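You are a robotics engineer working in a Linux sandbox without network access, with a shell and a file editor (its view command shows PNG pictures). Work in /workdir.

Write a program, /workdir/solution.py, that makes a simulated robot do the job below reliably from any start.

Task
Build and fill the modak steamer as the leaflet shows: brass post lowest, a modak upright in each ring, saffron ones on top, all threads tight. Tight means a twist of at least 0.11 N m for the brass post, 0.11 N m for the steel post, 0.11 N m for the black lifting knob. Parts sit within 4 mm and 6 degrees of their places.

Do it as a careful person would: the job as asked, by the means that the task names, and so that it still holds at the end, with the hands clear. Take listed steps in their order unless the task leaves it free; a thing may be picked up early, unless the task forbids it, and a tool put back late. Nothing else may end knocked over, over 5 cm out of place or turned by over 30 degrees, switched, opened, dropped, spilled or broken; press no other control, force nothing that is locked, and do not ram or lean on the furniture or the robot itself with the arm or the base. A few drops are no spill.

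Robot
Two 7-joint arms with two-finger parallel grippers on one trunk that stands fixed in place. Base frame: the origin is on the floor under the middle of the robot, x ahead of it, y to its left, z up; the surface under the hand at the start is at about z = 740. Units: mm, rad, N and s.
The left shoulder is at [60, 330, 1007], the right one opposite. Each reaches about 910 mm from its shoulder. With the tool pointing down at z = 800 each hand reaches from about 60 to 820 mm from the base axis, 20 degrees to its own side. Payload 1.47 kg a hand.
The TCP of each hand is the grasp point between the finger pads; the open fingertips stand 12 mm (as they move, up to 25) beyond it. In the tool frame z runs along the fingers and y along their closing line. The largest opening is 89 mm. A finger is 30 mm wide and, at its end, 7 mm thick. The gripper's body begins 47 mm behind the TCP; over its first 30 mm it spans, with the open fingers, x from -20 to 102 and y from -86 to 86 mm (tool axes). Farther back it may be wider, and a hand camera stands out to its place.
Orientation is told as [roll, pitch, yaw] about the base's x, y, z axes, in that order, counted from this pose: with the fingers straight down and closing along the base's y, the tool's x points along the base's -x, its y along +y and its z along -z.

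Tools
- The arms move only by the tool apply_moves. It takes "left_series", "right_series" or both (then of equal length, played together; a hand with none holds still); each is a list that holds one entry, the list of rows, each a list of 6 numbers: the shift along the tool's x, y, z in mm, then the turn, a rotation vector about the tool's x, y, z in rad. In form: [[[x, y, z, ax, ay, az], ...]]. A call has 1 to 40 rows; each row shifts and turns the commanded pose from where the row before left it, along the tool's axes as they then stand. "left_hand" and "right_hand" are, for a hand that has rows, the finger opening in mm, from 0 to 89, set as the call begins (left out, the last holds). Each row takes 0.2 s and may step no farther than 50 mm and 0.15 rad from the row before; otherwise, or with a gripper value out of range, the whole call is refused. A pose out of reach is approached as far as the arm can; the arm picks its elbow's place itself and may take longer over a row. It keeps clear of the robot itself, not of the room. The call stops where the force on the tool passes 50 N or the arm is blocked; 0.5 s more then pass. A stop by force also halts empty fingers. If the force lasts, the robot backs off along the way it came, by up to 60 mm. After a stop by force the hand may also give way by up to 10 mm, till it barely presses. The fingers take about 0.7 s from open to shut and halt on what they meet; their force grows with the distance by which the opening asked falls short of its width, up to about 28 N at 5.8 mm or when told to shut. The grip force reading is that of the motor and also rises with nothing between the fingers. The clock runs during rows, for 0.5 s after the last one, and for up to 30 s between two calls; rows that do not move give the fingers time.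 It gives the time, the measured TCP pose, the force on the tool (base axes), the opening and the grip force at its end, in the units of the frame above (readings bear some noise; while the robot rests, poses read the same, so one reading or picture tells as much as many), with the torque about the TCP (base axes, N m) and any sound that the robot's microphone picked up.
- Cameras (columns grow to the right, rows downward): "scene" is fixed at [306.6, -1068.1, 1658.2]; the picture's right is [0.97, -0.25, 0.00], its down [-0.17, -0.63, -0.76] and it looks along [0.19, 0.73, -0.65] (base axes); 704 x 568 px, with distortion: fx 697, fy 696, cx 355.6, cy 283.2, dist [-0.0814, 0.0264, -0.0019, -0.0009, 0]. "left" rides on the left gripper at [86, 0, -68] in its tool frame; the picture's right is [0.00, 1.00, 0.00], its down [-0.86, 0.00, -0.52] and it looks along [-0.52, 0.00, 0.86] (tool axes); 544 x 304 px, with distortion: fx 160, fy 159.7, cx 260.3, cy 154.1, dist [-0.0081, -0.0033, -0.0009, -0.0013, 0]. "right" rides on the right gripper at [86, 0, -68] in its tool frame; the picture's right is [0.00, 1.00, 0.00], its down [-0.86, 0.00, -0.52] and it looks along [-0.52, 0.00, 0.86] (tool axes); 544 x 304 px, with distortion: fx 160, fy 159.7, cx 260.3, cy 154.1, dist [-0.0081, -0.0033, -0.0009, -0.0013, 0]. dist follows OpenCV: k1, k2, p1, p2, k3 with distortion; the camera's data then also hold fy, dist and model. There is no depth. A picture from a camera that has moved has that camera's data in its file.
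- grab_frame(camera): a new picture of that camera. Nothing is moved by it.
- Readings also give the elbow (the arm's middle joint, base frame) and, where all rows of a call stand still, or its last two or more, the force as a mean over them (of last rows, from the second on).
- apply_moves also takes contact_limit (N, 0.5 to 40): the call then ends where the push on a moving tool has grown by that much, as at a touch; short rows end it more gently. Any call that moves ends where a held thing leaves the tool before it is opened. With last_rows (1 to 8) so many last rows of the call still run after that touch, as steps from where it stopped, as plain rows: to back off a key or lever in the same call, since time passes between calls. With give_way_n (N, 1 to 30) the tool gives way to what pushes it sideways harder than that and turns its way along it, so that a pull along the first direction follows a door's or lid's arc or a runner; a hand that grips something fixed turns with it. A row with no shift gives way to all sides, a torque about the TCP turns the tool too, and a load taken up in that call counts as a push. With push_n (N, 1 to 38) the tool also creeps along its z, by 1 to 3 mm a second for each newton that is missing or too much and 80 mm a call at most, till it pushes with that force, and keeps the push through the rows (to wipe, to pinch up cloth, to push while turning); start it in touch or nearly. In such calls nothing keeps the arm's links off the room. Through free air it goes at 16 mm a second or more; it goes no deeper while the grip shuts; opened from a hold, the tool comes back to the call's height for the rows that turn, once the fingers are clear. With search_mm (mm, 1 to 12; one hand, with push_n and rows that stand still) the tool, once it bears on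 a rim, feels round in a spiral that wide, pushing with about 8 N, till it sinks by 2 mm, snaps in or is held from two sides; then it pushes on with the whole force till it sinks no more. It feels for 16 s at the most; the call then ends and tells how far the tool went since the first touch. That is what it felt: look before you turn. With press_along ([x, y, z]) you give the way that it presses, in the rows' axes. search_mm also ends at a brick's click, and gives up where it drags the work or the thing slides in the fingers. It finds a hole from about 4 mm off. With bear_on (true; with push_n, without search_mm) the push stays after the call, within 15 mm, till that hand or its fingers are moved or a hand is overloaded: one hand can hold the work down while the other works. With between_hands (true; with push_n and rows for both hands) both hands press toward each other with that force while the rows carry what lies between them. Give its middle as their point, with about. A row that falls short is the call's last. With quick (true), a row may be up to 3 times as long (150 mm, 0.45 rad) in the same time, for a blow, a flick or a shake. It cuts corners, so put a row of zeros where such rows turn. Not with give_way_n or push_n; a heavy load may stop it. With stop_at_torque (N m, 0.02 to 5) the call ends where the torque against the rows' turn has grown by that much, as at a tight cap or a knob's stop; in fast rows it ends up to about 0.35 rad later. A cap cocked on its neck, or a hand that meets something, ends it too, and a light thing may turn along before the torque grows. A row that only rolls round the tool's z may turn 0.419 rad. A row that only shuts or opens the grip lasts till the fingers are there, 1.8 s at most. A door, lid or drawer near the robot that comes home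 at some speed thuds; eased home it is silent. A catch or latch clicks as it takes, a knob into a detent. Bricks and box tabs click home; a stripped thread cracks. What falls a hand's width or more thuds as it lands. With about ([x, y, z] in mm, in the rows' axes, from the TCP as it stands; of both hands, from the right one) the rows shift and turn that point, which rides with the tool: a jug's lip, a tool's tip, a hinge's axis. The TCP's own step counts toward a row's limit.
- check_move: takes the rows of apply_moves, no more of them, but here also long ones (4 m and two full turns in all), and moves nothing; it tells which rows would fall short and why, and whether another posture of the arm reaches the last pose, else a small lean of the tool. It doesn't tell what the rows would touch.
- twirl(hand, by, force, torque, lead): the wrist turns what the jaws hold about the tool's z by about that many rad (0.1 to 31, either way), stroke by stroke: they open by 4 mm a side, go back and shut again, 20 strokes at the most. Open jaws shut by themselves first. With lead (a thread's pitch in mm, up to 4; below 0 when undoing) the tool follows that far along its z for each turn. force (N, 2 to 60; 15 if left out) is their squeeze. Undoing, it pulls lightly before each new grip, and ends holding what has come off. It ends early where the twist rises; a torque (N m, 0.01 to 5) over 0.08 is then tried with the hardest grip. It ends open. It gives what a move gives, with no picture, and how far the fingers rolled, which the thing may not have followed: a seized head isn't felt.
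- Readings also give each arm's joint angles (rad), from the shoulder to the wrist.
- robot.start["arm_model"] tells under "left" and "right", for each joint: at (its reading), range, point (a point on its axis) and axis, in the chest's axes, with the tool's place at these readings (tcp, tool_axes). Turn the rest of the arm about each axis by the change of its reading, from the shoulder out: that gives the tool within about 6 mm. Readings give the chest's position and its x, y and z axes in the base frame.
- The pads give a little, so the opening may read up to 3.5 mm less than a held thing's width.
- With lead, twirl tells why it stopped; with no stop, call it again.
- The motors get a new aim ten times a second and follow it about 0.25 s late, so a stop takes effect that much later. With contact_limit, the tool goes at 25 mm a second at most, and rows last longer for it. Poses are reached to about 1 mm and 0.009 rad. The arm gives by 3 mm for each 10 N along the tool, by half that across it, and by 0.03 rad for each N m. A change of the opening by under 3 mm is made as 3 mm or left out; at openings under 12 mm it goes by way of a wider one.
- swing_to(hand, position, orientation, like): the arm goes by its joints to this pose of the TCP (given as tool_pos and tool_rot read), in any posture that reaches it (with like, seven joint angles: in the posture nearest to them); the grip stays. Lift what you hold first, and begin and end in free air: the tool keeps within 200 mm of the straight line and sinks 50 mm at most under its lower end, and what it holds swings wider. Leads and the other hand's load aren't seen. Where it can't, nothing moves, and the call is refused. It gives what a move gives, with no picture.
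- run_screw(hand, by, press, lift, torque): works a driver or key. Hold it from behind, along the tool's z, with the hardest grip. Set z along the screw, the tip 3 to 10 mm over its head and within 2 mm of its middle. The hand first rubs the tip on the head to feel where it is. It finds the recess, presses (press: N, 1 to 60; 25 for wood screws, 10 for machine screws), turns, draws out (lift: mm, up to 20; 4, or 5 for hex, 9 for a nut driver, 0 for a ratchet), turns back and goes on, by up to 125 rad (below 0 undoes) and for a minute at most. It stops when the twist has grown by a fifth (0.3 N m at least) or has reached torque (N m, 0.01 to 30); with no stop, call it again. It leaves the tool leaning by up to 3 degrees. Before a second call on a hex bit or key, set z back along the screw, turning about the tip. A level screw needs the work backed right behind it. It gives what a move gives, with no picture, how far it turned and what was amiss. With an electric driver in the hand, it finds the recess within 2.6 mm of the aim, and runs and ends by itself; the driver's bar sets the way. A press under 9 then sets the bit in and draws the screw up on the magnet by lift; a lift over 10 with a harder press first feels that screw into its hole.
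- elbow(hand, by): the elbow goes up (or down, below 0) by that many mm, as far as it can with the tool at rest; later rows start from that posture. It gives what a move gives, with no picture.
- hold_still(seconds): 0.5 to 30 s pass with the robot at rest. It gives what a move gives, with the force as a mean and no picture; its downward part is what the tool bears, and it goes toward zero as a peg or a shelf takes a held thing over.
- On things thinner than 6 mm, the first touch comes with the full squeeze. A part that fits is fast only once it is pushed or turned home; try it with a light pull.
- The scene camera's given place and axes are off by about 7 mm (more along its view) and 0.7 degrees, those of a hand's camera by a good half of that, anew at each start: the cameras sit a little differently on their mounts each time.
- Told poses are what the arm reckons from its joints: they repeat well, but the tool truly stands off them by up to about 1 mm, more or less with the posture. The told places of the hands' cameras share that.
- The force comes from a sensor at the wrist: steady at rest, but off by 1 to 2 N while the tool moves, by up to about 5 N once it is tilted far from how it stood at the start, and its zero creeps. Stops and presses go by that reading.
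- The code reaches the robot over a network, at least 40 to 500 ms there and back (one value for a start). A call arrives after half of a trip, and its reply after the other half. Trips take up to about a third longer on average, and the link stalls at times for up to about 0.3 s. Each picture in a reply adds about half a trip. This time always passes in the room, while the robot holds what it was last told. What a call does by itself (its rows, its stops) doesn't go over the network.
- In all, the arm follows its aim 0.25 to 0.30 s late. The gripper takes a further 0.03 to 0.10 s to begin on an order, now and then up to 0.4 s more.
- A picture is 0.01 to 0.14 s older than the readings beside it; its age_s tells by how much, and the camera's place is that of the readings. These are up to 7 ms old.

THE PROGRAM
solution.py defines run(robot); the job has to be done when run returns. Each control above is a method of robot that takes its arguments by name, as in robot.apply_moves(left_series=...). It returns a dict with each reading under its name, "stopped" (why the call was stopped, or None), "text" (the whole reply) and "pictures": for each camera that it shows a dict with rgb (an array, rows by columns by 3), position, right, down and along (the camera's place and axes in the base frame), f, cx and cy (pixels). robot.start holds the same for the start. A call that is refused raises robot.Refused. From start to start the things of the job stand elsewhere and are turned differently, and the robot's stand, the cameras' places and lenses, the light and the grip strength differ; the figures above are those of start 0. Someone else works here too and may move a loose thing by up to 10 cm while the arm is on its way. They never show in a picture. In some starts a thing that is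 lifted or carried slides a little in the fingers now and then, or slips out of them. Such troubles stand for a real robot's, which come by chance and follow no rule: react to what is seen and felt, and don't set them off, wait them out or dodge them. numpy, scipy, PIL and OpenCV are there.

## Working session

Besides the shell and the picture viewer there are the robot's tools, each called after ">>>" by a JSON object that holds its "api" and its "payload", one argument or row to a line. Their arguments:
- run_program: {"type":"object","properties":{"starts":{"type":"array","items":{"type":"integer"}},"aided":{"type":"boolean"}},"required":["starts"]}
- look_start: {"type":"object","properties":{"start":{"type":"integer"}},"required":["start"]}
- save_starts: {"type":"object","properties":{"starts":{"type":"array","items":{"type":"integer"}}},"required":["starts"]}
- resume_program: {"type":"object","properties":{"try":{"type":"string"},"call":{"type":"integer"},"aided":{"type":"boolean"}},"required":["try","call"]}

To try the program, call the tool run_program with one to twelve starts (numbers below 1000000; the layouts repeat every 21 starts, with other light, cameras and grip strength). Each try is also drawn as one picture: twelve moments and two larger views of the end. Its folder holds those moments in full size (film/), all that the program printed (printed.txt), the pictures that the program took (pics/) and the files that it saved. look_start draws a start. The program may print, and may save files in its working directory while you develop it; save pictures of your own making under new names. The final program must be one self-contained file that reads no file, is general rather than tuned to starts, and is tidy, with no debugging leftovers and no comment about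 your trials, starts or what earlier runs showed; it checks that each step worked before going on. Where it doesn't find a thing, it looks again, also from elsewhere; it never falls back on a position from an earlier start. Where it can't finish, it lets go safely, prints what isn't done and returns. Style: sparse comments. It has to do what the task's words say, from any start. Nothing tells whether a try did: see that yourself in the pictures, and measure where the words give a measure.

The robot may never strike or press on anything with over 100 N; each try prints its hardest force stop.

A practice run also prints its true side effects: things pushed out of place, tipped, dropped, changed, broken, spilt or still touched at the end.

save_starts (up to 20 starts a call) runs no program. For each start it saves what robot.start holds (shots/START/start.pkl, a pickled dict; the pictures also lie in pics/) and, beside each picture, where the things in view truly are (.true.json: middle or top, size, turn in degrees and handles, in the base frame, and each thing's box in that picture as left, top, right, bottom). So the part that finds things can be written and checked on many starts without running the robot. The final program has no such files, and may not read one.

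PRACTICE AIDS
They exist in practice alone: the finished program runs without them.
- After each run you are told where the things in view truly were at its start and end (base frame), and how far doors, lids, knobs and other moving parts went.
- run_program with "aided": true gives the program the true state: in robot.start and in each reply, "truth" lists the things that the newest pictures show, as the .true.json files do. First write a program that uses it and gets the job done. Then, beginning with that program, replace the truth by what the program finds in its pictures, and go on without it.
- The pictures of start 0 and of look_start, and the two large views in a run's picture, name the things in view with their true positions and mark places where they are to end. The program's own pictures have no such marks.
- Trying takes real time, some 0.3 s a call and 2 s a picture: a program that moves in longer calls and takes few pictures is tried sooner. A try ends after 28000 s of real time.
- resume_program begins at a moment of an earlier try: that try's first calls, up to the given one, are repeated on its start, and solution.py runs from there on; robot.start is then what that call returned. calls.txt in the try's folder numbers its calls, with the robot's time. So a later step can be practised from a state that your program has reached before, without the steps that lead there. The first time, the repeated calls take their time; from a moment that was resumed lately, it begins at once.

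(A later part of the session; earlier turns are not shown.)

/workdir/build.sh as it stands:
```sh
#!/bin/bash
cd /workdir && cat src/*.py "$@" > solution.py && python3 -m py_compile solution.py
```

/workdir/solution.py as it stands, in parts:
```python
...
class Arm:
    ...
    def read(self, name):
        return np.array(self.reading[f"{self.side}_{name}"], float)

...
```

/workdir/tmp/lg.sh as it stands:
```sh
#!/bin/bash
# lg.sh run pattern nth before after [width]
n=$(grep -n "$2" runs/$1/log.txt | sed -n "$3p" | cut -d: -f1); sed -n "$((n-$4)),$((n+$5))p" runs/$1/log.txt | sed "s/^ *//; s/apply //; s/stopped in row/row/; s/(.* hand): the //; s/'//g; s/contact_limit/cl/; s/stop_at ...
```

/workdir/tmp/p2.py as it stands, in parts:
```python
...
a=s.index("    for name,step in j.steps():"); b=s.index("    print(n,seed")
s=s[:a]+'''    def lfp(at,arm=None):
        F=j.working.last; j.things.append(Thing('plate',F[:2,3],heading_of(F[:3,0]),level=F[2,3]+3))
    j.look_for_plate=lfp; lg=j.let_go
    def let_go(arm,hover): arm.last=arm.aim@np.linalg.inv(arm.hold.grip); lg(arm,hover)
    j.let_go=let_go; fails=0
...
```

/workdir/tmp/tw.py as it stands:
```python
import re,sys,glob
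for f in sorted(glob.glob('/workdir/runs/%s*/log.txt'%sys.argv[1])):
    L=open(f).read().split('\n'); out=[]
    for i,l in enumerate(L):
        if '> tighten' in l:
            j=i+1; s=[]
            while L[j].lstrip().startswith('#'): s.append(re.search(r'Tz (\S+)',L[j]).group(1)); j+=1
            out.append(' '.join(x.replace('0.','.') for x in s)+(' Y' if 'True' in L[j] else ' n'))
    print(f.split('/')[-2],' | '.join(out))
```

View /workdir/runs/049_start55/film.png

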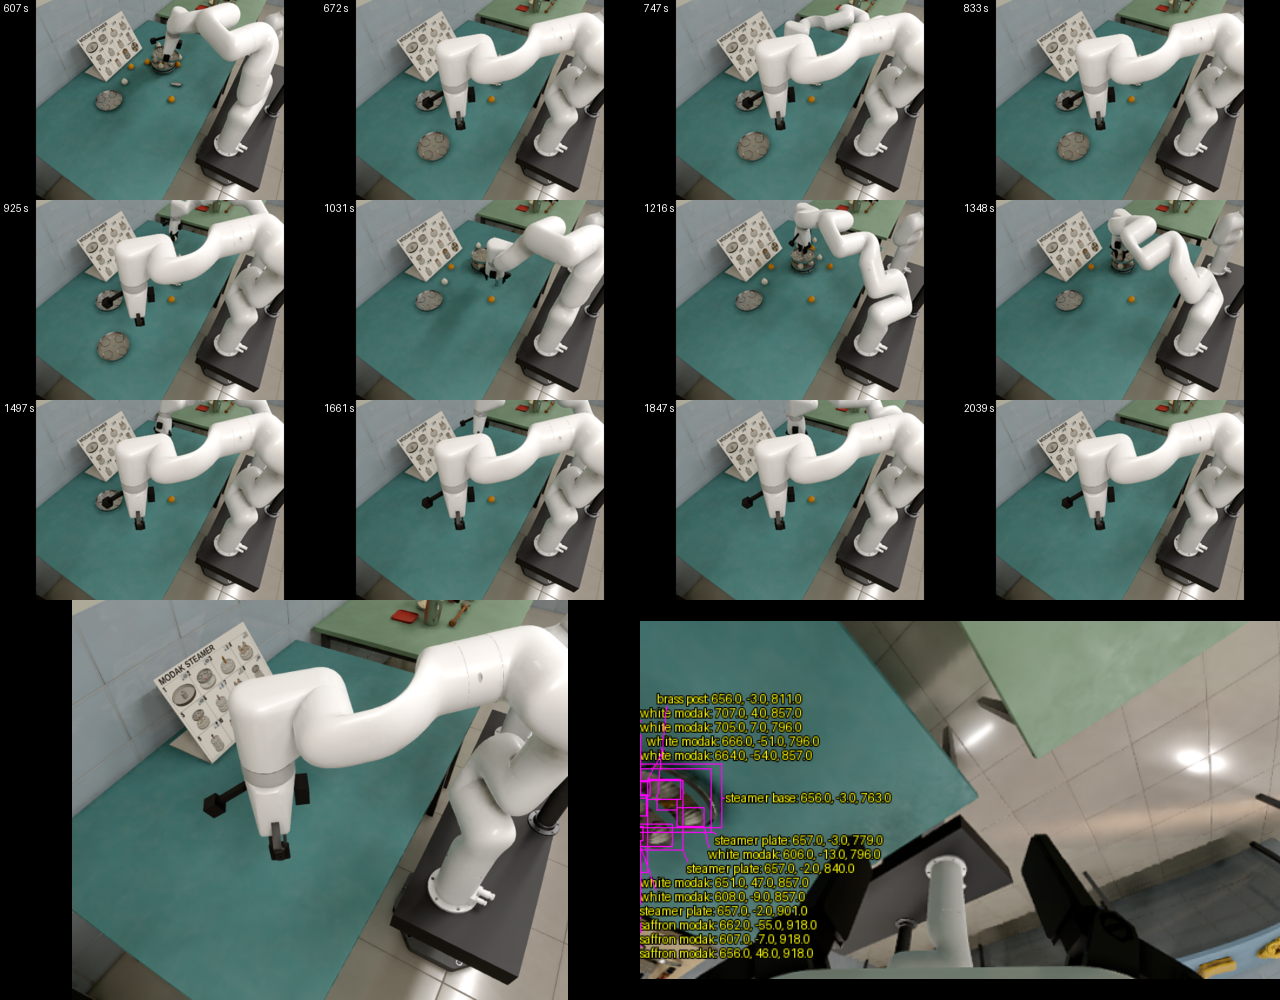

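```bash
cd /workdir; tmp/lg.sh 049_start55 "> push_stack" 1 1 16 130; ./build.sh dev/log.py
```

```text
> obstacle knob@700.0,-96.5 h251 lying
> push_stack knob@700.0,-96.5 h251 lying
> park .
#461 r 16 [375.1, -576.2, 1070.6] F [0.2, -0.3, 0.7] w 88.7 0.1 t1449 
#462 swing r 0 {hand: right} [375.0, -576.3, 1070.3] F [0.2, -0.2, 0.5] w 88.7 0.1 t1450 
#463 l 4 {h: 60.0} [375.6, 576.2, 1068.7] F [0.3, 0.6, -0.3] w 60.1 0.1 t1452 
#464 l 34 [546.7, -111.8, 822.7] F [1.1, 0.6, -0.7] w 60.1 0.1 t1459 
#465 l 11 {cl: 3} [546.7, -110.9, 768.5] F [0.9, 0.4, -0.7] w 60.1 0.0 t1462 
#466 l 20 {cl: 15} [587.5, -71.3, 768.6] F [-1.5, -0.9, -1.2] w 60.1 0.4 t1467 
#467 l 3 [571.8, -87.0, 769.5] F [0.8, 0.3, -0.9] w 60.1 0.1 t1468 
#468 l 5 [570.6, -86.8, 818.7] F [0.3, 0.8, -1.3] w 60.1 0.0 t1470 
> find_stack left
#469 l 4 {h: 89.0} [571.0, -86.7, 818.9] F [0.9, 0.6, -1.0] w 88.7 0.2 t1472 
#470 l 20 [638.4, 64.6, 908.6] F [0.0, 0.3, -0.2] w 88.7 0.1 t1477 
#471 pic 117
holes (15, T[657.53 -3.5 833.6 ][ 0. 0. 11.9])
< find_stack .
top T[657.53 -3.5 833.6 ][ 0. 0. 11.9]
```

>>> {"api": "run_program", "payload": {
  "starts": [63,64,65,66,67,68,69,70,71,76]
}}

```text
start 63: the program ran to its end; ended at 1843 s after 881 calls; force stops 0; side effects: none; picture: runs/050_start63/film.png
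truly, at the start (base frame, mm): steamer base middle [620.0, -50.0, 763.0], turned -90.0 degrees; steamer plate middle [507.0, 173.0, 747.0], turned -123.0 degrees; white modak middle [519.0, -171.0, 761.0], turned -167.0 degrees; white modak middle [734.0, -297.0, 761.0], turned -178.0 degrees; white modak middle [564.0, -367.0, 761.0], turned 107.0 degrees; white modak middle [611.0, -184.0, 761.0], turned 165.0 degrees; steamer plate middle [696.0, 435.0, 747.0], turned -34.0 degrees; white modak middle [745.0, -29.0, 761.0], turned 79.0 degrees; white modak middle [509.0, -440.0, 761.0], turned -174.0 degrees; white modak middle [812.0, -293.0, 761.0], turned -104.0 degrees; white modak middle [781.0, -218.0, 761.0], turned 0.0 degrees; steamer plate middle [760.0, 190.0, 747.0], turned -65.0 degrees; saffron modak middle [455.0, -246.0, 761.0], turned 47.0 degrees; saffron modak middle [420.0, -364.0, 761.0], turned -63.0 degrees; saffron modak middle [689.0, -449.0, 761.0], turned -5.0 degrees; saffron modak middle [449.0, -12.0, 761.0], turned -53.0 degrees
truly, at the end (base frame, mm): steamer base middle [628.0, -47.0, 763.0], turned -94.0 degrees; steamer plate middle [628.0, -46.0, 779.0], turned -94.0 degrees; white modak middle [578.0, -43.0, 796.0], turned 169.0 degrees; white modak middle [635.0, 3.0, 857.0], turned -91.0 degrees; white modak middle [678.0, -53.0, 857.0], turned 105.0 degrees; white modak middle [626.0, -97.0, 796.0], turned -153.0 degrees; steamer plate middle [628.0, -46.0, 840.0], turned -7.0 degrees; white modak middle [678.0, -50.0, 796.0], turned 52.0 degrees; white modak middle [633.0, 3.0, 796.0], turned -79.0 degrees; white modak middle [580.0, -42.0, 857.0], turned -112.0 degrees; white modak middle [625.0, -96.0, 857.0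], turned 68.0 degrees; steamer plate middle [629.0, -47.0, 901.0], turned -96.0 degrees; saffron modak middle [635.0, 1.0, 918.0], turned 120.0 degrees; saffron modak middle [678.0, -53.0, 918.0], turned -63.0 degrees; saffron modak middle [579.0, -43.0, 918.0], turned 0.0 degrees; saffron modak middle [626.0, -97.0, 918.0], turned -8.0 degrees
wmodak: a modak does not stand in the middle of its ring
wmodak: missed the wmodak
wmodak: a modak does not stand in the middle of its ring
wmodak: a modak does not stand in the middle of its ring
the steamer is built and filled
calls 881 pics 181 t 1842.7

start 64: the program ran to its end; ended at 1740 s after 800 calls; force stops 0; side effects: none; picture: runs/050_start64/film.png
truly, at the start (base frame, mm): steamer base middle [698.0, 94.0, 763.0], turned 0.0 degrees; steamer plate middle [546.0, 318.0, 747.0], turned -99.0 degrees; white modak middle [562.0, -24.0, 761.0], turned -97.0 degrees; white modak middle [766.0, -76.0, 761.0], turned 136.0 degrees; white modak middle [654.0, -138.0, 761.0], turned 47.0 degrees; white modak middle [836.0, -202.0, 761.0], turned -142.0 degrees; steamer plate middle [732.0, 579.0, 747.0], turned 7.0 degrees; white modak middle [870.0, -48.0, 761.0], turned 87.0 degrees; white modak middle [758.0, -249.0, 761.0], turned -163.0 degrees; white modak middle [712.0, -355.0, 761.0], turned -103.0 degrees; white modak middle [632.0, -354.0, 761.0], turned -115.0 degrees; steamer plate middle [803.0, 340.0, 747.0], turned -49.0 degrees; saffron modak middle [498.0, 89.0, 761.0], turned -129.0 degrees; saffron modak middle [560.0, -233.0, 761.0], turned 109.0 degrees; saffron modak middle [472.0, -88.0, 761.0], turned -98.0 degrees; saffron modak middle [467.0, -233.0, 761.0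], turned -77.0 degrees
truly, at the end (base frame, mm): steamer base middle [703.0, 92.0, 763.0], turned -7.0 degrees; steamer plate middle [703.0, 91.0, 779.0], turned -96.0 degrees; white modak middle [698.0, 41.0, 796.0], turned -159.0 degrees; white modak middle [752.0, 83.0, 857.0], turned 99.0 degrees; white modak middle [653.0, 95.0, 796.0], turned 23.0 degrees; white modak middle [696.0, 40.0, 857.0], turned -80.0 degrees; steamer plate middle [703.0, 92.0, 840.0], turned -99.0 degrees; white modak middle [654.0, 98.0, 857.0], turned 45.0 degrees; white modak middle [711.0, 139.0, 857.0], turned 158.0 degrees; white modak middle [754.0, 85.0, 796.0], turned -135.0 degrees; steamer plate middle [703.0, 92.0, 901.0], turned -101.0 degrees; saffron modak middle [693.0, 42.0, 918.0], turned -162.0 degrees; saffron modak middle [656.0, 101.0, 918.0], turned 146.0 degrees; saffron modak middle [713.0, 139.0, 918.0], turned -154.0 degrees; saffron modak middle [751.0, 82.0, 918.0], turned -35.0 degrees; brass post middle [703.0, 92.0, 811.0], turned 126.0 degrees
the steamer is built and filled
calls 800 pics 135 t 1739.8

start 65: the program ran to its end; ended at 2019 s after 818 calls; force stops 0; side effects: none; picture: runs/050_start65/film.png
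truly, at the start (base frame, mm): steamer base middle [620.0, 150.0, 763.0], turned -90.0 degrees; steamer plate middle [536.0, 360.0, 747.0], turned -90.0 degrees; white modak middle [775.0, -19.0, 761.0], turned -78.0 degrees; white modak middle [695.0, -173.0, 761.0], turned 47.0 degrees; white modak middle [557.0, -294.0, 761.0], turned -49.0 degrees; white modak middle [529.0, -30.0, 761.0], turned 176.0 degrees; steamer plate middle [560.0, 641.0, 747.0], turned 2.0 degrees; white modak middle [609.0, -165.0, 761.0], turned -37.0 degrees; white modak middle [488.0, -95.0, 761.0], turned -56.0 degrees; white modak middle [473.0, 121.0, 761.0], turned 166.0 degrees; white modak middle [677.0, -245.0, 761.0], turned 109.0 degrees; steamer plate middle [811.0, 365.0, 747.0], turned -73.0 degrees; saffron modak middle [468.0, 207.0, 761.0], turned -83.0 degrees; saffron modak middle [719.0, -96.0, 761.0], turned -127.0 degrees; saffron modak middle [793.0, -184.0, 761.0], turned -105.0 degrees; saffron modak middle [701.0, -6.0, 761.0], turned 120.0 degrees
truly, at the end (base frame, mm): steamer base middle [621.0, 149.0, 763.0], turned -91.0 degrees; steamer plate middle [621.0, 148.0, 779.0], turned 179.0 degrees; white modak middle [570.0, 154.0, 857.0], turned -110.0 degrees; white modak middle [615.0, 97.0, 857.0], turned 121.0 degrees; white modak middle [571.0, 150.0, 796.0], turned -54.0 degrees; white modak middle [620.0, 98.0, 796.0], turned 125.0 degrees; steamer plate middle [620.0, 149.0, 840.0], turned -95.0 degrees; white modak middle [671.0, 145.0, 857.0], turned 0.0 degrees; white modak middle [672.0, 147.0, 796.0], turned -167.0 degrees; white modak middle [622.0, 200.0, 857.0], turned 148.0 degrees; steamer plate middle [620.0, 148.0, 901.0],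 turned 173.0 degrees; saffron modak middle [669.0, 142.0, 918.0], turned -113.0 degrees; saffron modak middle [627.0, 197.0, 918.0], turned 169.0 degrees; saffron modak middle [571.0, 156.0, 918.0], turned -123.0 degrees; saffron modak middle [613.0, 98.0, 918.0], turned 46.0 degrees; brass post middle [621.0, 149.0, 811.0], turned 32.0 degrees
wmodak: a modak does not stand in the middle of its ring
wmodak: SLIP
knob: SLIP
the steamer is built and filled
calls 818 pics 167 t 2019.0

start 66: the program ran to its end; ended at 1779 s after 778 calls; force stops 0; side effects: none; picture: runs/050_start66/film.png
truly, at the start (base frame, mm): steamer base middle [613.0, 64.0, 763.0], turned -91.0 degrees; steamer plate middle [543.0, 284.0, 747.0], turned -170.0 degrees; white modak middle [757.0, -132.0, 761.0], turned 105.0 degrees; white modak middle [670.0, -108.0, 761.0], turned 67.0 degrees; white modak middle [754.0, -212.0, 761.0], turned 113.0 degrees; white modak middle [532.0, -268.0, 761.0], turned 162.0 degrees; steamer plate middle [518.0, 514.0, 747.0], turned 94.0 degrees; white modak middle [667.0, -200.0, 761.0], turned 80.0 degrees; white modak middle [605.0, -363.0, 761.0], turned 164.0 degrees; white modak middle [472.0, -60.0, 761.0], turned 157.0 degrees; white modak middle [565.0, -84.0, 761.0], turned 33.0 degrees; steamer plate middle [864.0, 339.0, 747.0], turned -12.0 degrees; saffron modak middle [475.0, 47.0, 761.0], turned 58.0 degrees; saffron modak middle [355.0, -166.0, 761.0], turned -148.0 degrees; saffron modak middle [496.0, -337.0, 761.0], turned 152.0 degrees; saffron modak middle [759.0, -321.0, 761.0], turned 106.0 degrees
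truly, at the end (base frame, mm): steamer base middle [612.0, 63.0, 763.0], turned -96.0 degrees; steamer plate middle [612.0, 63.0, 779.0], turned 176.0 degrees; white modak middle [565.0, 69.0, 857.0], turned 84.0 degrees; white modak middle [662.0, 59.0, 857.0], turned 32.0 degrees; white modak middle [608.0, 14.0, 857.0], turned -170.0 degrees; white modak middle [663.0, 58.0, 796.0], turned 150.0 degrees; steamer plate middle [613.0, 64.0, 840.0], turned -5.0 degrees; white modak middle [617.0, 116.0, 857.0], turned 157.0 degrees; white modak middle [563.0, 67.0, 796.0], turned 163.0 degrees; white modak middle [615.0, 114.0, 796.0], turned -151.0 degrees; white modak middle [608.0, 12.0, 796.0], turned 93.0 degrees; steamer plate middle [613.0, 64.0, 901.0], turned -7.0 degrees; saffron modak middle [617.0, 114.0, 918.0], turned 96.0 degrees; saffron modak middle [661.0, 58.0, 918.0], turned -92.0 degrees; saffron modak middle [607.0, 14.0, 918.0], turned -120.0 degrees; saffron modak middle [564.0, 69.0, 918.0], turned 99.0 degrees
wmodak: SLIP
wmodak: SLIP
the steamer is built and filled
calls 778 pics 164 t 1779.0

start 67: the program ran to its end; ended at 1638 s after 676 calls; force stops 0; side effects: none; picture: runs/050_start67/film.png
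truly, at the start (base frame, mm): steamer base middle [629.0, 101.0, 763.0], turned -91.0 degrees; steamer plate middle [541.0, 329.0, 747.0], turned -86.0 degrees; white modak middle [646.0, -109.0, 761.0], turned -165.0 degrees; white modak middle [796.0, -79.0, 761.0], turned 76.0 degrees; white modak middle [397.0, -130.0, 761.0], turned -74.0 degrees; white modak middle [558.0, -79.0, 761.0], turned -132.0 degrees; steamer plate middle [681.0, 586.0, 747.0], turned 132.0 degrees; white modak middle [439.0, 195.0, 761.0], turned -70.0 degrees; white modak middle [733.0, -149.0, 761.0], turned 2.0 degrees; white modak middle [645.0, -209.0, 761.0], turned -128.0 degrees; white modak middle [733.0, -64.0, 761.0], turned -178.0 degrees; steamer plate middle [770.0, 327.0, 747.0], turned -35.0 degrees; saffron modak middle [482.0, -27.0, 761.0], turned 30.0 degrees; saffron modak middle [404.0, 36.0, 761.0], turned -59.0 degrees; saffron modak middle [556.0, -197.0, 761.0], turned 120.0 degrees; saffron modak middle [474.0, -258.0, 761.0], turned -51.0 degrees
truly, at the end (base frame, mm): steamer base middle [632.0, 99.0, 763.0], turned -93.0 degrees; steamer plate middle [631.0, 99.0, 779.0], turned 178.0 degrees; white modak middle [682.0, 97.0, 857.0], turned -110.0 degrees; white modak middle [581.0, 99.0, 857.0], turned 56.0 degrees; white modak middle [682.0, 97.0, 796.0], turned -21.0 degrees; white modak middle [629.0, 49.0, 796.0], turned 175.0 degrees; steamer plate middle [632.0, 99.0, 840.0], turned -1.0 degrees; white modak middle [634.0, 148.0, 796.0], turned -142.0 degrees; white modak middle [632.0, 148.0, 857.0], turned 75.0 degrees; white modak middle [581.0, 99.0, 796.0], turned -140.0 degrees; white modak middle [630.0, 49.0, 857.0], turned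 -111.0 degrees; steamer plate middle [631.0, 99.0, 901.0], turned 169.0 degrees; saffron modak middle [621.0, 48.0, 918.0], turned -30.0 degrees; saffron modak middle [641.0, 146.0, 918.0], turned -110.0 degrees; saffron modak middle [582.0, 106.0, 918.0], turned 95.0 degrees; saffron modak middle [680.0, 88.0, 918.0], turned -8.0 degrees
the steamer is built and filled
calls 676 pics 127 t 1637.4

start 68: the program ran to its end; ended at 1581 s after 721 calls; force stops 0; side effects: none; picture: runs/050_start68/film.png
truly, at the start (base frame, mm): steamer base middle [620.0, -79.0, 763.0], turned -90.0 degrees; steamer plate middle [508.0, 121.0, 747.0], turned -106.0 degrees; white modak middle [533.0, -398.0, 761.0], turned -68.0 degrees; white modak middle [768.0, -375.0, 761.0], turned 165.0 degrees; white modak middle [441.0, -176.0, 761.0], turned -8.0 degrees; white modak middle [799.0, -152.0, 761.0], turned -46.0 degrees; steamer plate middle [720.0, 359.0, 747.0], turned -100.0 degrees; white modak middle [517.0, -288.0, 761.0], turned 74.0 degrees; white modak middle [583.0, -333.0, 761.0], turned -98.0 degrees; white modak middle [384.0, -250.0, 761.0], turned 32.0 degrees; white modak middle [651.0, -345.0, 761.0], turned -41.0 degrees; steamer plate middle [789.0, 159.0, 747.0], turned -55.0 degrees; saffron modak middle [771.0, -262.0, 761.0], turned 124.0 degrees; saffron modak middle [413.0, -31.0, 761.0], turned -98.0 degrees; saffron modak middle [486.0, -39.0, 761.0], turned -168.0 degrees; saffron modak middle [698.0, -467.0, 761.0], turned 54.0 degrees
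truly, at the end (base frame, mm): steamer base middle [624.0, -74.0, 763.0], turned -94.0 degrees; steamer plate middle [624.0, -74.0, 779.0], turned -4.0 degrees; white modak middle [574.0, -70.0, 796.0], turned -64.0 degrees; white modak middle [614.0, -122.0, 857.0], turned -116.0 degrees; white modak middle [575.0, -63.0, 857.0], turned -71.0 degrees; steamer plate middle [624.0, -75.0, 840.0], turned -102.0 degrees; white modak middle [621.0, -122.0, 796.0], turned 155.0 degrees; white modak middle [674.0, -84.0, 857.0], turned -110.0 degrees; white modak middle [674.0, -76.0, 796.0], turned 12.0 degrees; steamer plate middle [623.0, -75.0, 901.0], turned -105.0 degrees; saffron modak middle [575.0, -61.0, 918.0], turned 104.0 degrees; saffron modak middle [671.0, -87.0, 918.0], turned -153.0 degrees; saffron modak middle [636.0, -25.0, 918.0], turned -28.0 degrees; saffron modak middle [612.0, -121.0, 918.0], turned 142.0 degrees; brass post middle [624.0, -74.0, 811.0], turned 0.0 degrees; steel post middle [624.0, -74.0, 872.0], turned 115.0 degrees
the steamer is built and filled
calls 721 pics 132 t 1580.9

start 69: the program ran to its end; ended at 1529 s after 675 calls; force stops 0; side effects: none; picture: runs/050_start69/film.png
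truly, at the start (base frame, mm): steamer base middle [620.0, 0.0, 763.0], turned -90.0 degrees; steamer plate middle [546.0, 209.0, 747.0], turned -6.0 degrees; white modak middle [647.0, -164.0, 761.0], turned 33.0 degrees; white modak middle [400.0, -28.0, 761.0], turned -95.0 degrees; white modak middle [560.0, -213.0, 761.0], turned 10.0 degrees; white modak middle [742.0, -343.0, 761.0], turned 85.0 degrees; steamer plate middle [618.0, 467.0, 747.0], turned -93.0 degrees; white modak middle [473.0, -118.0, 761.0], turned 40.0 degrees; white modak middle [774.0, -206.0, 761.0], turned -39.0 degrees; white modak middle [814.0, -98.0, 761.0], turned 123.0 degrees; white modak middle [661.0, -293.0, 761.0], turned -53.0 degrees; steamer plate middle [781.0, 228.0, 747.0], turned -40.0 degrees; saffron modak middle [539.0, -129.0, 761.0], turned -173.0 degrees; saffron modak middle [584.0, -301.0, 761.0], turned 165.0 degrees; saffron modak middle [399.0, -230.0, 761.0], turned 52.0 degrees; saffron modak middle [694.0, -452.0, 761.0], turned 63.0 degrees
truly, at the end (base frame, mm): steamer base middle [622.0, -1.0, 763.0], turned -94.0 degrees; steamer plate middle [622.0, -1.0, 779.0], turned 86.0 degrees; white modak middle [619.0, -51.0, 796.0], turned 92.0 degrees; white modak middle [674.0, -6.0, 796.0], turned -140.0 degrees; white modak middle [574.0, 1.0, 796.0], turned -7.0 degrees; white modak middle [627.0, 48.0, 857.0], turned 170.0 degrees; steamer plate middle [622.0, -1.0, 840.0], turned -96.0 degrees; white modak middle [626.0, 49.0, 796.0], turned 99.0 degrees; white modak middle [617.0, -50.0, 857.0], turned 36.0 degrees; white modak middle [572.0, 3.0, 857.0], turned 110.0 degrees; white modak middle [673.0, -7.0, 857.0], turned -62.0 degrees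; steamer plate middle [622.0, 0.0, 901.0], turned -97.0 degrees; saffron modak middle [626.0, 48.0, 918.0], turned 174.0 degrees; saffron modak middle [616.0, -51.0, 918.0], turned -113.0 degrees; saffron modak middle [671.0, -8.0, 918.0], turned 103.0 degrees; saffron modak middle [572.0, 4.0, 918.0], turned 68.0 degrees
the steamer is built and filled
calls 675 pics 124 t 1529.4

start 70: the program ran to its end; ended at 1895 s after 833 calls; force stops 0; side effects: none; picture: runs/050_start70/film.png
truly, at the start (base frame, mm): steamer base middle [509.0, 167.0, 763.0], turned 98.0 degrees; steamer plate middle [508.0, 399.0, 747.0], turned 178.0 degrees; white modak middle [512.0, -209.0, 761.0], turned 102.0 degrees; white modak middle [604.0, -110.0, 761.0], turned -100.0 degrees; white modak middle [632.0, -273.0, 761.0], turned 132.0 degrees; white modak middle [314.0, -224.0, 761.0], turned -112.0 degrees; steamer plate middle [577.0, 649.0, 747.0], turned 41.0 degrees; white modak middle [819.0, 54.0, 761.0], turned 161.0 degrees; white modak middle [816.0, -31.0, 761.0], turned 17.0 degrees; white modak middle [692.0, -22.0, 761.0], turned 64.0 degrees; white modak middle [806.0, -135.0, 761.0], turned -78.0 degrees; steamer plate middle [744.0, 363.0, 747.0], turned -40.0 degrees; saffron modak middle [561.0, -26.0, 761.0], turned -142.0 degrees; saffron modak middle [324.0, -149.0, 761.0], turned 133.0 degrees; saffron modak middle [701.0, 53.0, 761.0], turned 23.0 degrees; saffron modak middle [392.0, -81.0, 761.0], turned -89.0 degrees
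truly, at the end (base frame, mm): steamer base middle [513.0, 161.0, 763.0], turned 85.0 degrees; steamer plate middle [513.0, 161.0, 779.0], turned 78.0 degrees; white modak middle [465.0, 169.0, 796.0], turned -134.0 degrees; white modak middle [504.0, 110.0, 796.0], turned -155.0 degrees; white modak middle [562.0, 149.0, 796.0], turned -58.0 degrees; steamer plate middle [513.0, 161.0, 901.0], turned -114.0 degrees; white modak middle [502.0, 113.0, 857.0], turned 76.0 degrees; white modak middle [465.0, 171.0, 857.0], turned -20.0 degrees; white modak middle [562.0, 147.0, 857.0], turned 25.0 degrees; white modak middle [527.0, 207.0, 857.0], turned -17.0 degrees; steamer plate middle [513.0, 161.0, 840.0], turned 165.0 degrees; saffron modak middle [494.0, 115.0, 918.0], turned 140.0 degrees; saffron modak middle [558.0, 139.0, 918.0], turned 170.0 degrees; saffron modak middle [468.0, 180.0, 918.0], turned 21.0 degrees; saffron modak middle [534.0, 206.0, 918.0], turned 28.0 degrees; steel post middle [513.0, 161.0, 872.0], turned 73.0 degrees
plate: the plate has moved
smodak: a modak does not stand in the middle of its ring
the steamer is built and filled
calls 833 pics 156 t 1894.6

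start 71: the program ran to its end; ended at 1675 s after 710 calls; force stops 0; side effects: none; picture: runs/050_start71/film.png
truly, at the start (base frame, mm): steamer base middle [645.0, 51.0, 763.0], turned -95.0 degrees; steamer plate middle [575.0, 245.0, 747.0], turned -90.0 degrees; white modak middle [403.0, 46.0, 761.0], turned 65.0 degrees; white modak middle [607.0, -94.0, 761.0], turned 175.0 degrees; white modak middle [729.0, -163.0, 761.0], turned -145.0 degrees; white modak middle [630.0, -284.0, 761.0], turned 91.0 degrees; steamer plate middle [590.0, 445.0, 747.0], turned 150.0 degrees; white modak middle [411.0, -282.0, 761.0], turned -121.0 degrees; white modak middle [643.0, -178.0, 761.0], turned 47.0 degrees; white modak middle [824.0, -247.0, 761.0], turned -57.0 degrees; white modak middle [484.0, -22.0, 761.0], turned -42.0 degrees; steamer plate middle [884.0, 299.0, 747.0], turned -68.0 degrees; saffron modak middle [720.0, 254.0, 761.0], turned -30.0 degrees; saffron modak middle [433.0, -161.0, 761.0], turned -94.0 degrees; saffron modak middle [509.0, -232.0, 761.0], turned -86.0 degrees; saffron modak middle [738.0, -264.0, 761.0], turned 48.0 degrees
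truly, at the end (base frame, mm): steamer base middle [647.0, 49.0, 763.0], turned -94.0 degrees; steamer plate middle [648.0, 49.0, 779.0], turned -1.0 degrees; white modak middle [647.0, -1.0, 796.0], turned 122.0 degrees; white modak middle [644.0, 97.0, 857.0], turned -66.0 degrees; white modak middle [699.0, 53.0, 857.0], turned 102.0 degrees; steamer plate middle [647.0, 49.0, 840.0], turned -174.0 degrees; white modak middle [697.0, 47.0, 796.0], turned -67.0 degrees; white modak middle [653.0, -1.0, 857.0], turned 129.0 degrees; white modak middle [598.0, 44.0, 857.0], turned -58.0 degrees; white modak middle [597.0, 49.0, 796.0], turned -4.0 degrees; steamer plate middle [647.0, 50.0, 901.0], turned -178.0 degrees; saffron modak middle [645.0, 98.0, 918.0], turned -109.0 degrees; saffron modak middle [698.0, 51.0, 918.0], turned -34.0 degrees; saffron modak middle [650.0, -2.0, 918.0], turned -7.0 degrees; saffron modak middle [598.0, 47.0, 918.0], turned 46.0 degrees; brass post middle [647.0, 49.0, 811.0], turned -5.0 degrees
smodak: a modak does not stand in the middle of its ring
the steamer is built and filled
calls 710 pics 131 t 1675.1

start 76: the program ran to its end; ended at 1634 s after 727 calls; force stops 0; side effects: none; picture: runs/050_start76/film.png
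truly, at the start (base frame, mm): steamer base middle [590.0, 137.0, 763.0], turned -2.0 degrees; steamer plate middle [481.0, 381.0, 747.0], turned 136.0 degrees; white modak middle [731.0, -94.0, 761.0], turned 29.0 degrees; white modak middle [501.0, 6.0, 761.0], turned 108.0 degrees; white modak middle [361.0, 8.0, 761.0], turned -96.0 degrees; white modak middle [455.0, -202.0, 761.0], turned -46.0 degrees; steamer plate middle [537.0, 616.0, 747.0], turned 94.0 degrees; white modak middle [762.0, 230.0, 761.0], turned 79.0 degrees; white modak middle [398.0, -285.0, 761.0], turned 148.0 degrees; white modak middle [572.0, -164.0, 761.0], turned 7.0 degrees; white modak middle [779.0, -219.0, 761.0], turned -31.0 degrees; steamer plate middle [748.0, 398.0, 747.0], turned 107.0 degrees; saffron modak middle [435.0, 212.0, 761.0], turned 135.0 degrees; saffron modak middle [568.0, -25.0, 761.0], turned -169.0 degrees; saffron modak middle [812.0, 90.0, 761.0], turned -146.0 degrees; saffron modak middle [743.0, -8.0, 761.0], turned 91.0 degrees
truly, at the end (base frame, mm): steamer base middle [591.0, 132.0, 763.0], turned -7.0 degrees; steamer plate middle [591.0, 131.0, 779.0], turned 86.0 degrees; white modak middle [581.0, 82.0, 857.0], turned 91.0 degrees; white modak middle [587.0, 81.0, 796.0], turned 59.0 degrees; white modak middle [542.0, 134.0, 796.0], turned -53.0 degrees; white modak middle [596.0, 179.0, 796.0], turned -87.0 degrees; steamer plate middle [591.0, 132.0, 840.0], turned -10.0 degrees; white modak middle [599.0, 180.0, 857.0], turned -13.0 degrees; white modak middle [641.0, 126.0, 796.0], turned -155.0 degrees; white modak middle [640.0, 121.0, 857.0], turned 40.0 degrees; white modak middle [542.0, 139.0, 857.0], turned -51.0 degrees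; steamer plate middle [591.0, 132.0, 901.0], turned -9.0 degrees; saffron modak middle [641.0, 122.0, 918.0], turned 113.0 degrees; saffron modak middle [601.0, 181.0, 918.0], turned 146.0 degrees; saffron modak middle [542.0, 137.0, 918.0], turned -141.0 degrees; saffron modak middle [583.0, 81.0, 918.0], turned 148.0 degrees
the steamer is built and filled
calls 727 pics 128 t 1634.1
```

```bash
cd /workdir; python3 tmp/tw.py 050; for s in 63 65 70 71; do echo "== $s"; grep -n "!!\|stray\|< ring_offset\|> ring_offset" runs/050_start$s/log.txt | sed 's/  */ /g' | awk '/!!/{print prev2; print prev; print} {prev2=prev; prev=$0}' | cut -c1-120 | uniq; done
```

```text
050_start63 .15 .2 .24 Y | .15 .19 .17 .17 .23 .22 Y | .11 .12 .12 .18 .17 Y
050_start64 .09 .21 .17 Y | .13 .14 .2 .16 .18 .17 Y | .08 .11 .11 .15 .18 .16 .17 .17 Y
050_start65 .17 .13 .16 .15 .11 .14 .16 .17 Y | .09 .12 .12 .12 .11 .14 .17 .16 Y | .06 .12 .11 .1 .12 .13 .14 .14 Y
050_start66 .21 .23 .26 Y | .15 .14 .14 .18 .18 Y | .12 .14 .18 .19 Y
050_start67 .2 .27 .28 Y | .19 .16 .19 .21 Y | .16 .07 .08 .09 n | .18 .21 .21 Y
050_start68 .17 .2 .19 Y | .1 .1 .12 .11 .14 .15 .13 .15 .19 .16 .14 .15 Y | .1 .09 .1 .12 .13 .11 .16 .21 Y
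050_start69 .19 .22 .24 Y | .1 .13 .14 .18 .16 Y | .14 .17 .13 .13 .16 .16 Y
050_start70 .08 .15 .2 .24 Y | .13 .15 .16 .16 Y | .08 .08 .1 .11 .13 .18 .16 .19 .19 Y
050_start71 .15 .14 .08 .14 .2 .15 .15 .13 .17 .17 Y | .11 .12 .17 .15 Y | .07 .14 .1 .11 .16 .16 Y
050_start76 .14 .18 .22 Y | .13 .14 .16 Y | .12 .13 .14 .14 .15 .17 .18 Y
== 63
396: > ring_offset right 0 . 2.8
399: < ring_offset [ 0.25 -3. ]
401: !! a modak does not stand in the middle of its ring
399: < ring_offset [ 0.25 -3. ]
401: !! a modak does not stand in the middle of its ring
429: !! missed the white modak
401: !! a modak does not stand in the middle of its ring
429: !! missed the white modak
430: !! missed the white modak
429: !! missed the white modak
430: !! missed the white modak
431: !! missed the white modak
945: > ring_offset right 1 . 2.8
948: < ring_offset [ 0.25 -3.25]
950: !! a modak does not stand in the middle of its ring
1103: > ring_offset right 3 . 2.8
1106: < ring_offset [ 1.5 -2.5]
1108: !! a modak does not stand in the middle of its ring
== 65
858: > ring_offset right 2 . 2.8
861: < ring_offset [-1.75 2.75]
863: !! a modak does not stand in the middle of its ring
912: > ring_offset left 2 . 3.4
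913: < ring_offset [-1.25 -2.5 ]
937: !! stopped in row 4 (right hand): the held thing left the tool; the commanded pose is now the measured one
913: < ring_offset [-1.25 -2.5 ]
937: !! stopped in row 4 (right hand): the held thing left the tool; the commanded pose is now the measured one
938: !! stopped in row 4 (right hand): the held thing left the tool; the commanded pose is now the measured one
937: !! stopped in row 4 (right hand): the held thing left the tool; the commanded pose is now the measured one
938: !! stopped in row 4 (right hand): the held thing left the tool; the commanded pose is now the measured one
939: !! stopped in row 4 (right hand): the held thing left the tool; the commanded pose is now the measured one
1055: > ring_offset right 1 . 2.8
1056: < ring_offset [-0.25 1.25]
1137: !! stopped in row 19 (left hand): the held thing left the tool; the commanded pose is now the measured one
1056: < ring_offset [-0.25 1.25]
1137: !! stopped in row 19 (left hand): the held thing left the tool; the commanded pose is now the measured one
1138: !! stopped in row 19 (left hand): the held thing left the tool; the commanded pose is now the measured one
1137: !! stopped in row 19 (left hand): the held thing left the tool; the commanded pose is now the measured one
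1138: !! stopped in row 19 (left hand): the held thing left the tool; the commanded pose is now the measured one
1139: !! stopped in row 19 (left hand): the held thing left the tool; the commanded pose is now the measured one
1138: !! stopped in row 19 (left hand): the held thing left the tool; the commanded pose is now the measured one
1139: !! stopped in row 19 (left hand): the held thing left the tool; the commanded pose is now the measured one
1140: !! stopped in row 19 (left hand): the held thing left the tool; the commanded pose is now the measured one
== 70

78: !! lost sight of the plate
551: > ring_offset right 1 . 2.8
552: < ring_offset [ 1.5 -1.75]
572: !! the plate has moved
552: < ring_offset [ 1.5 -1.75]
572: !! the plate has moved
573: !! the plate has moved
572: !! the plate has moved
573: !! the plate has moved
574: !! the plate has moved
1359: > ring_offset left 0 . 2.8
1362: < ring_offset [ 0.5 -3. ]
1364: !! a modak does not stand in the middle of its ring
== 71

60: !! lost sight of the base
1144: > ring_offset left 0 . 2.8
1147: < ring_offset [-3.25 -1.5 ]
1149: !! a modak does not stand in the middle of its ring
```

```bash
cd /workdir; cat tmp/tw.py; n=$(grep -n "> tighten" runs/050_start65/log.txt | tail -1 | cut -d: -f1); sed -n "$((n-9)),$((n+18))p" runs/050_start65/log.txt | sed "s/^ *//; s/apply //; s/'//g; s/  */ /g" | cut -c1-130; python3 tmp/tw.py 046; python3 tmp/tw.py 042
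```

```text
import re,sys,glob
for f in sorted(glob.glob('/workdir/runs/%s*/log.txt'%sys.argv[1])):
    L=open(f).read().split('\n'); out=[]
    for i,l in enumerate(L):
        if '> tighten' in l:
            j=i+1; s=[]
            while L[j].lstrip().startswith('#'): s.append(re.search(r'Tz (\S+)',L[j]).group(1)); j+=1
            out.append(' '.join(x.replace('0.','.') for x in s)+(' Y' if 'True' in L[j] else ' n'))
    print(f.split('/')[-2],' | '.join(out))
#715 l 4 {left_hand: 0.0} [620.3, 147.7, 962.3] F [0.8, -1.3, -0.1] Tz -0.02 w 31.7 20.8 t1772 
#716 l 27 {push_n: 5, stop_at_torque: 0.09} [620.5, 147.9, 961.7] F [-0.5, -1.3, 4.6] Tz -0.01 w 31.7 20.8 t1779 
#717 l 4 {left_hand: 41.0} [620.4, 147.9, 961.8] F [-0.3, -1.5, 0.0] Tz -0.03 w 41.3 0.0 t1781 
#718 l 27 [620.6, 148.3, 961.6] F [-0.4, -1.0, -0.1] Tz -0.03 w 41.3 0.2 t1788 
#719 l 4 {left_hand: 0.0} [620.7, 147.9, 961.8] F [0.6, -1.1, 0.5] Tz -0.03 w 31.2 20.8 t1790 
#720 l 26 {push_n: 5, stop_at_torque: 0.09} [620.6, 147.7, 961.4] F [-0.8, -0.8, 0.0] Tz -0.05 w 31.2 21.1 t1796 STOP stopped in r
#721 l 4 {left_hand: 41.0} [620.6, 147.7, 961.4] F [-0.6, -1.0, -0.2] Tz -0.02 w 41.3 0.1 t1798 
#722 l 25 [620.6, 147.5, 965.2] F [-0.4, -1.1, -0.3] Tz -0.03 w 41.3 0.1 t1804 
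#723 l 4 {left_hand: 0.0} [620.6, 147.7, 965.2] F [-0.6, -1.2, -0.2] Tz -0.03 w 32.0 20.9 t1806 
> tighten
#724 l 1 {push_n: 5} [620.7, 147.7, 965.2] F [-1.1, -0.8, 3.0] Tz 0.06 w 32.0 20.8 t1808 
#725 l 1 {push_n: 5} [620.7, 147.7, 965.2] F [-2.2, -1.3, 4.3] Tz 0.12 w 32.0 20.8 t1809 
#726 l 1 {push_n: 5} [620.7, 147.7, 965.2] F [-2.1, -1.3, 4.6] Tz 0.11 w 32.0 20.8 t1810 
#727 l 1 {push_n: 5} [620.7, 147.7, 965.2] F [-2.7, -0.8, 5.6] Tz 0.1 w 32.0 20.4 t1811 
#728 l 1 {push_n: 5} [620.7, 147.6, 965.2] F [-2.4, -0.7, 4.2] Tz 0.12 w 32.0 21.2 t1812 
#729 l 1 {push_n: 5} [620.8, 147.6, 965.2] F [-3.0, -0.7, 5.8] Tz 0.13 w 32.0 21.0 t1813 
#730 l 1 {push_n: 5} [620.8, 147.7, 965.2] F [-3.0, -1.1, 5.6] Tz 0.14 w 32.0 21.1 t1814 
#731 l 1 {push_n: 5} [620.8, 147.7, 965.2] F [-2.4, -1.0, 4.4] Tz 0.14 w 32.0 20.6 t1816 
< tighten True
#732 l 4 {left_hand: 41.0} [620.7, 147.7, 965.2] F [-0.3, -1.4, -0.3] Tz -0.03 w 40.8 0.1 t1818 
#733 l 12 [621.0, 147.4, 961.9] F [-0.2, -0.7, -0.1] Tz -0.03 w 40.8 0.1 t1821 
< run True
#734 l 4 {left_hand: 45.0} [620.9, 147.2, 961.8] F [-0.6, -0.8, 0.1] Tz -0.03 w 44.8 0.1 t1823 
#735 l 4 [620.8, 147.5, 1002.5] F [-0.1, -0.7, -0.2] Tz -0.03 w 44.8 0.1 t1825 
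> add_modak saffron modak
> clear_plate
> fetch saffron modak .
> plan saffron modak@467.2,206.8 h0 .
046_start52 .16 .18 .18 Y | .14 .16 .17 .17 .22 .21 Y | .11 .12 .13 .16 .16 .17 .16 .24 .21 Y
046_start53 .2 .23 .25 Y | .14 .15 .2 .19 Y | .15 .15 .15 .16 .17 .18 .25 .23 Y
046_start54 .17 .22 .24 Y | .11 .13 .15 .15 .2 .21 Y | .11 .1 .11 .12 .16 .13 .18 .17 Y
046_start55 .19 .02 .03 .02 n | .2 .24 .27 Y
046_start56 .17 .14 .21 .19 Y | .14 .14 .14 .15 .18 Y | .09 .1 .17 .13 .15 .13 .16 .15 Y
046_start57 .19 .21 .22 Y | .14 .13 .15 .14 Y | .08 .08 .17 .18 Y
046_start58 .18 .19 .15 Y | .11 .12 .12 .15 .17 Y | .1 .09 .12 .12 .15 .18 Y
046_start59 .16 .21 .21 Y | .14 .21 .26 Y | .12 .14 .16 .17 .17 .22 .18 Y
046_start60 .21 .23 .23 Y | .16 .16 .21 .2 Y | .16 .06 .11 .11 .16 .14 .15 .19 .2 Y
046_start61 .19 .2 .23 Y | .17 .2 .21 Y | .12 .14 .14 .15 .17 .18 .19 .19 .27 .22 Y
046_start62 .17 .18 .2 Y | .14 .27 .24 Y | .15 .23 .25 Y
042_start42 .18 .19 .24 Y | .11 .14 .15 .17 .21 Y | .07 .12 .14 .12 .14 .16 .16 .19 .26 Y
042_start43 .17 .21 .19 Y | .1 .13 .13 .16 .18 Y | .05 .09 .09 .12 .12 .15 .16 .16 .24 .23 Y
042_start44 .17 .18 .23 Y | .13 .14 .16 .16 .2 .21 Y | .11 .11 .13 .13 .16 .17 .19 .19 Y
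042_start45 .25 .24 .25 Y | .14 .19 .22 Y | .13 .13 .14 .16 .17 .21 Y
042_start46 .02 .02 .02 .03 n | .23 .25 .22 Y | .1 .13 .17 .21 Y
042_start47 .13 .16 .2 .23 Y | .1 .17 .16 .17 .18 .2 .25 .2 .16 .2 .24 .27 Y | .06 .07 .07 .06 n | .09 .1 .2 .16 Y
042_start48 .19 .24 .25 Y | .14 .15 .18 .19 Y | .1 .07 .1 .11 .12 .15 .17 .19 Y
042_start49 .12 .19 .19 Y | .06 .09 .14 .14 .15 .18 .21 Y | .08 .13 .12 .18 .21 .2 Y
042_start50 .15 .17 .17 Y | .26 .27 .29 Y | .19 .1 .24 .28 Y
042_start51 .18 .2 .24 Y | .14 .15 .18 .17 Y | .11 .12 .15 .16 .17 .17 .2 .18 Y
```

```bash
cd /workdir; ./build.sh; python3 - <<'E'
import ast,re,collections
src=open('solution.py').read(); t=ast.parse(src)
used=collections.Counter()
for n in ast.walk(t):
    if isinstance(n,ast.Name) and isinstance(n.ctx,ast.Load): used[n.id]+=1
    if isinstance(n,ast.Attribute) and isinstance(n.ctx,ast.Load): used[n.attr]+=1
defs=[]
for n in ast.walk(t):
    if isinstance(n,(ast.FunctionDef,ast.ClassDef)): defs.append(n.name)
    if isinstance(n,(ast.Import,ast.ImportFrom)): defs+=[a.asname or a.name for a in n.names]
    if isinstance(n,ast.Name) and isinstance(n.ctx,ast.Store): defs.append(n.id)
    if isinstance(n,ast.Attribute) and isinstance(n.ctx,ast.Store): defs.append(n.attr)
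print('unused:',sorted({d for d in defs if not used[d]}))
for f in ast.walk(t):
    if isinstance(f,ast.FunctionDef):
        loads={n.id for n in ast.walk(f) if isinstance(n,ast.Name) and isinstance(n.ctx,ast.Load)}
        un=[a.arg for a in f.args.args if a.arg not in loads and a.arg!='self']+[n.id for n in ast.walk(f) if isinstance(n,ast.Name) and isinstance(n.ctx,ast.Store) and n.id not in loads and n.id!='_']
        if un: print(f.name,un)
L=src.split('\n'); print(len(L),'lines; longest',max(map(len,L)),'; >125:',sum(len(l)>125 for l in L))
E
grep -n "#" solution.py | grep -v "# -----" | cut -c1-170; grep -n "print(\|open(\|truth\|pickle\|sleep\|import " solution.py | cut -c1-140; awk 'length>125{print FILENAME":"FNR": "length}' src/*.py; diff src_046/b_world.py src/b_world.py; sed -n '/def pushes/,/def push_stack/p' src/e_job.py
```

```text
unused: ['_', '__init__']
1942 lines; longest 138 ; >125: 9
240:# Each solid is a list of convex pieces, each a list of (radius, height) turned about the z axis.
319:LEVEL = (0, 1, 5)  # how a level plate is free to move: along x and y, and about z
675:    # Taken askew or near an end, a rod shifts as the fingers shut: good enough to lay it down somewhere better.
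967:        # The commanded pose cannot be read, so its estimate is drawn toward the readings, which scatter round it.
994:        # Jaws that stop less than 2 mm short of their order hunt for it, and that dents a modak.
1160:        # In a heap it has no outline of its own.
1165:        # Shadow may hide the pleats. A fallen modak rests either on its tip or on its belly.
1425:        # A grip off the axis would rock the stack.
1473:AHEAD = 8  # tightening a rod drags an upper plate round by about this much
1474:RUN_UP = 24  # from where the fingers come down beside the base to where they push it
1734:            # A rod that has slid down in the fingers meets the stud earlier.
2:import itertools
3:import math
4:from collections import Counter
5:from contextlib import suppress
6:from copy import copy
7:from dataclasses import dataclass, replace
8:from functools import cache, cached_property, partial
10:import cv2
11:import numpy as np
12:from scipy import ndimage
13:from scipy.optimize import least_squares, minimize
14:from scipy.spatial.transform import Rotation
1892:            print(f"{name}: {trouble}")
1938:        print(f"gave up: {error!r}")
1941:    print("not done: " + ", ".join(left) if left else "the steamer is built and filled")
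src/b_world.py:13: 127
src/b_world.py:327: 128
src/b_xholds.py:68: 134
src/d_scene.py:169: 127
src/d_scene.py:328: 127
src/e_job.py:98: 126
src/e_job.py:100: 138
src/e_job.py:259: 126
src/e_job.py:436: 128
86,87c86,87
< def things_in(chart, scenery):
<     """The things that a chart shows whole, and the cells of all else that is not bare table."""
---
> def things_in(chart, scenery, stack=None):
>     """The things that a chart shows whole or next to the stack, and the cells of all else that is not bare table."""
128c128,131
<         if area > 4000 or (cut or beside[part][own].any()) and not (cut < 32 and 54 < length < 80 and 16 < width < 32):
---
>         by_stack = stack is not None and 88 < apart(points.mean(axis=0), stack[:3, 3]) < 110
>         rodlike = (cut < 32 or by_stack) and 54 < length < 80 and 16 < width < 32
>         plump = by_stack and cut and length < 54 and width > 23
>         if area > 4000 or (cut or beside[part][own].any()) and not (rodlike or plump):
134,135c137,139
<         kind = ("other" if odd else "brass post" if yellow[part][own].mean() > 0.4
<                 else "knob" if black[part][own].sum() * CELL ** 2 > 260 else "steel post")
---
>         golden = yellow[part][own].mean() > 0.4
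>         kind = ("other" if odd else ("saffron modak" if golden else "white modak") if plump
>                 else "brass post" if golden else "knob" if black[part][own].sum() * CELL ** 2 > 260 else "steel post")
    def pushes(self, thing):
        """Ways to slide the stack till a thing can be got at: the arm, its first and last poses, and the one above."""
        base, ground, rest = Thing("base", self.top[:2, 3]), self.ground(), self.with_top(None).ground(thing)
        for distance, pitch, arm in itertools.product((35, 60, 85), (27, 33), self.able):
            R, corner = attitude(180, -pitch), np.array([73 + RUN_UP, 0, 3 + 30 * math.sin(math.radians(pitch))])
            hold = Hold(base, pose(corner - R @ [-15, 0, fingertip(60)], R), 60, 0)
            for T, hover in arm.approaches(hold, spins(base.frame, 15), ground, ground, False):
                way = unit(at_height(base.at - T[:2, 3], 0))
                end, passed = shifted(T, (RUN_UP + distance) * way), base.at + np.linspace(12, distance, 5)[:, None] * way[:2]
                if (way[:2] @ (thing.at - base.at) < 0 and rest.room[tuple(cell_of(passed).T)].min() > 88
                        and arm.stance(end, rest, hold.opening) and not self.with_top(shifted(self.top, distance * way)).shuts_in(thing)):
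                    yield arm, T, end, hover

    def push_stack(self, thing):
```

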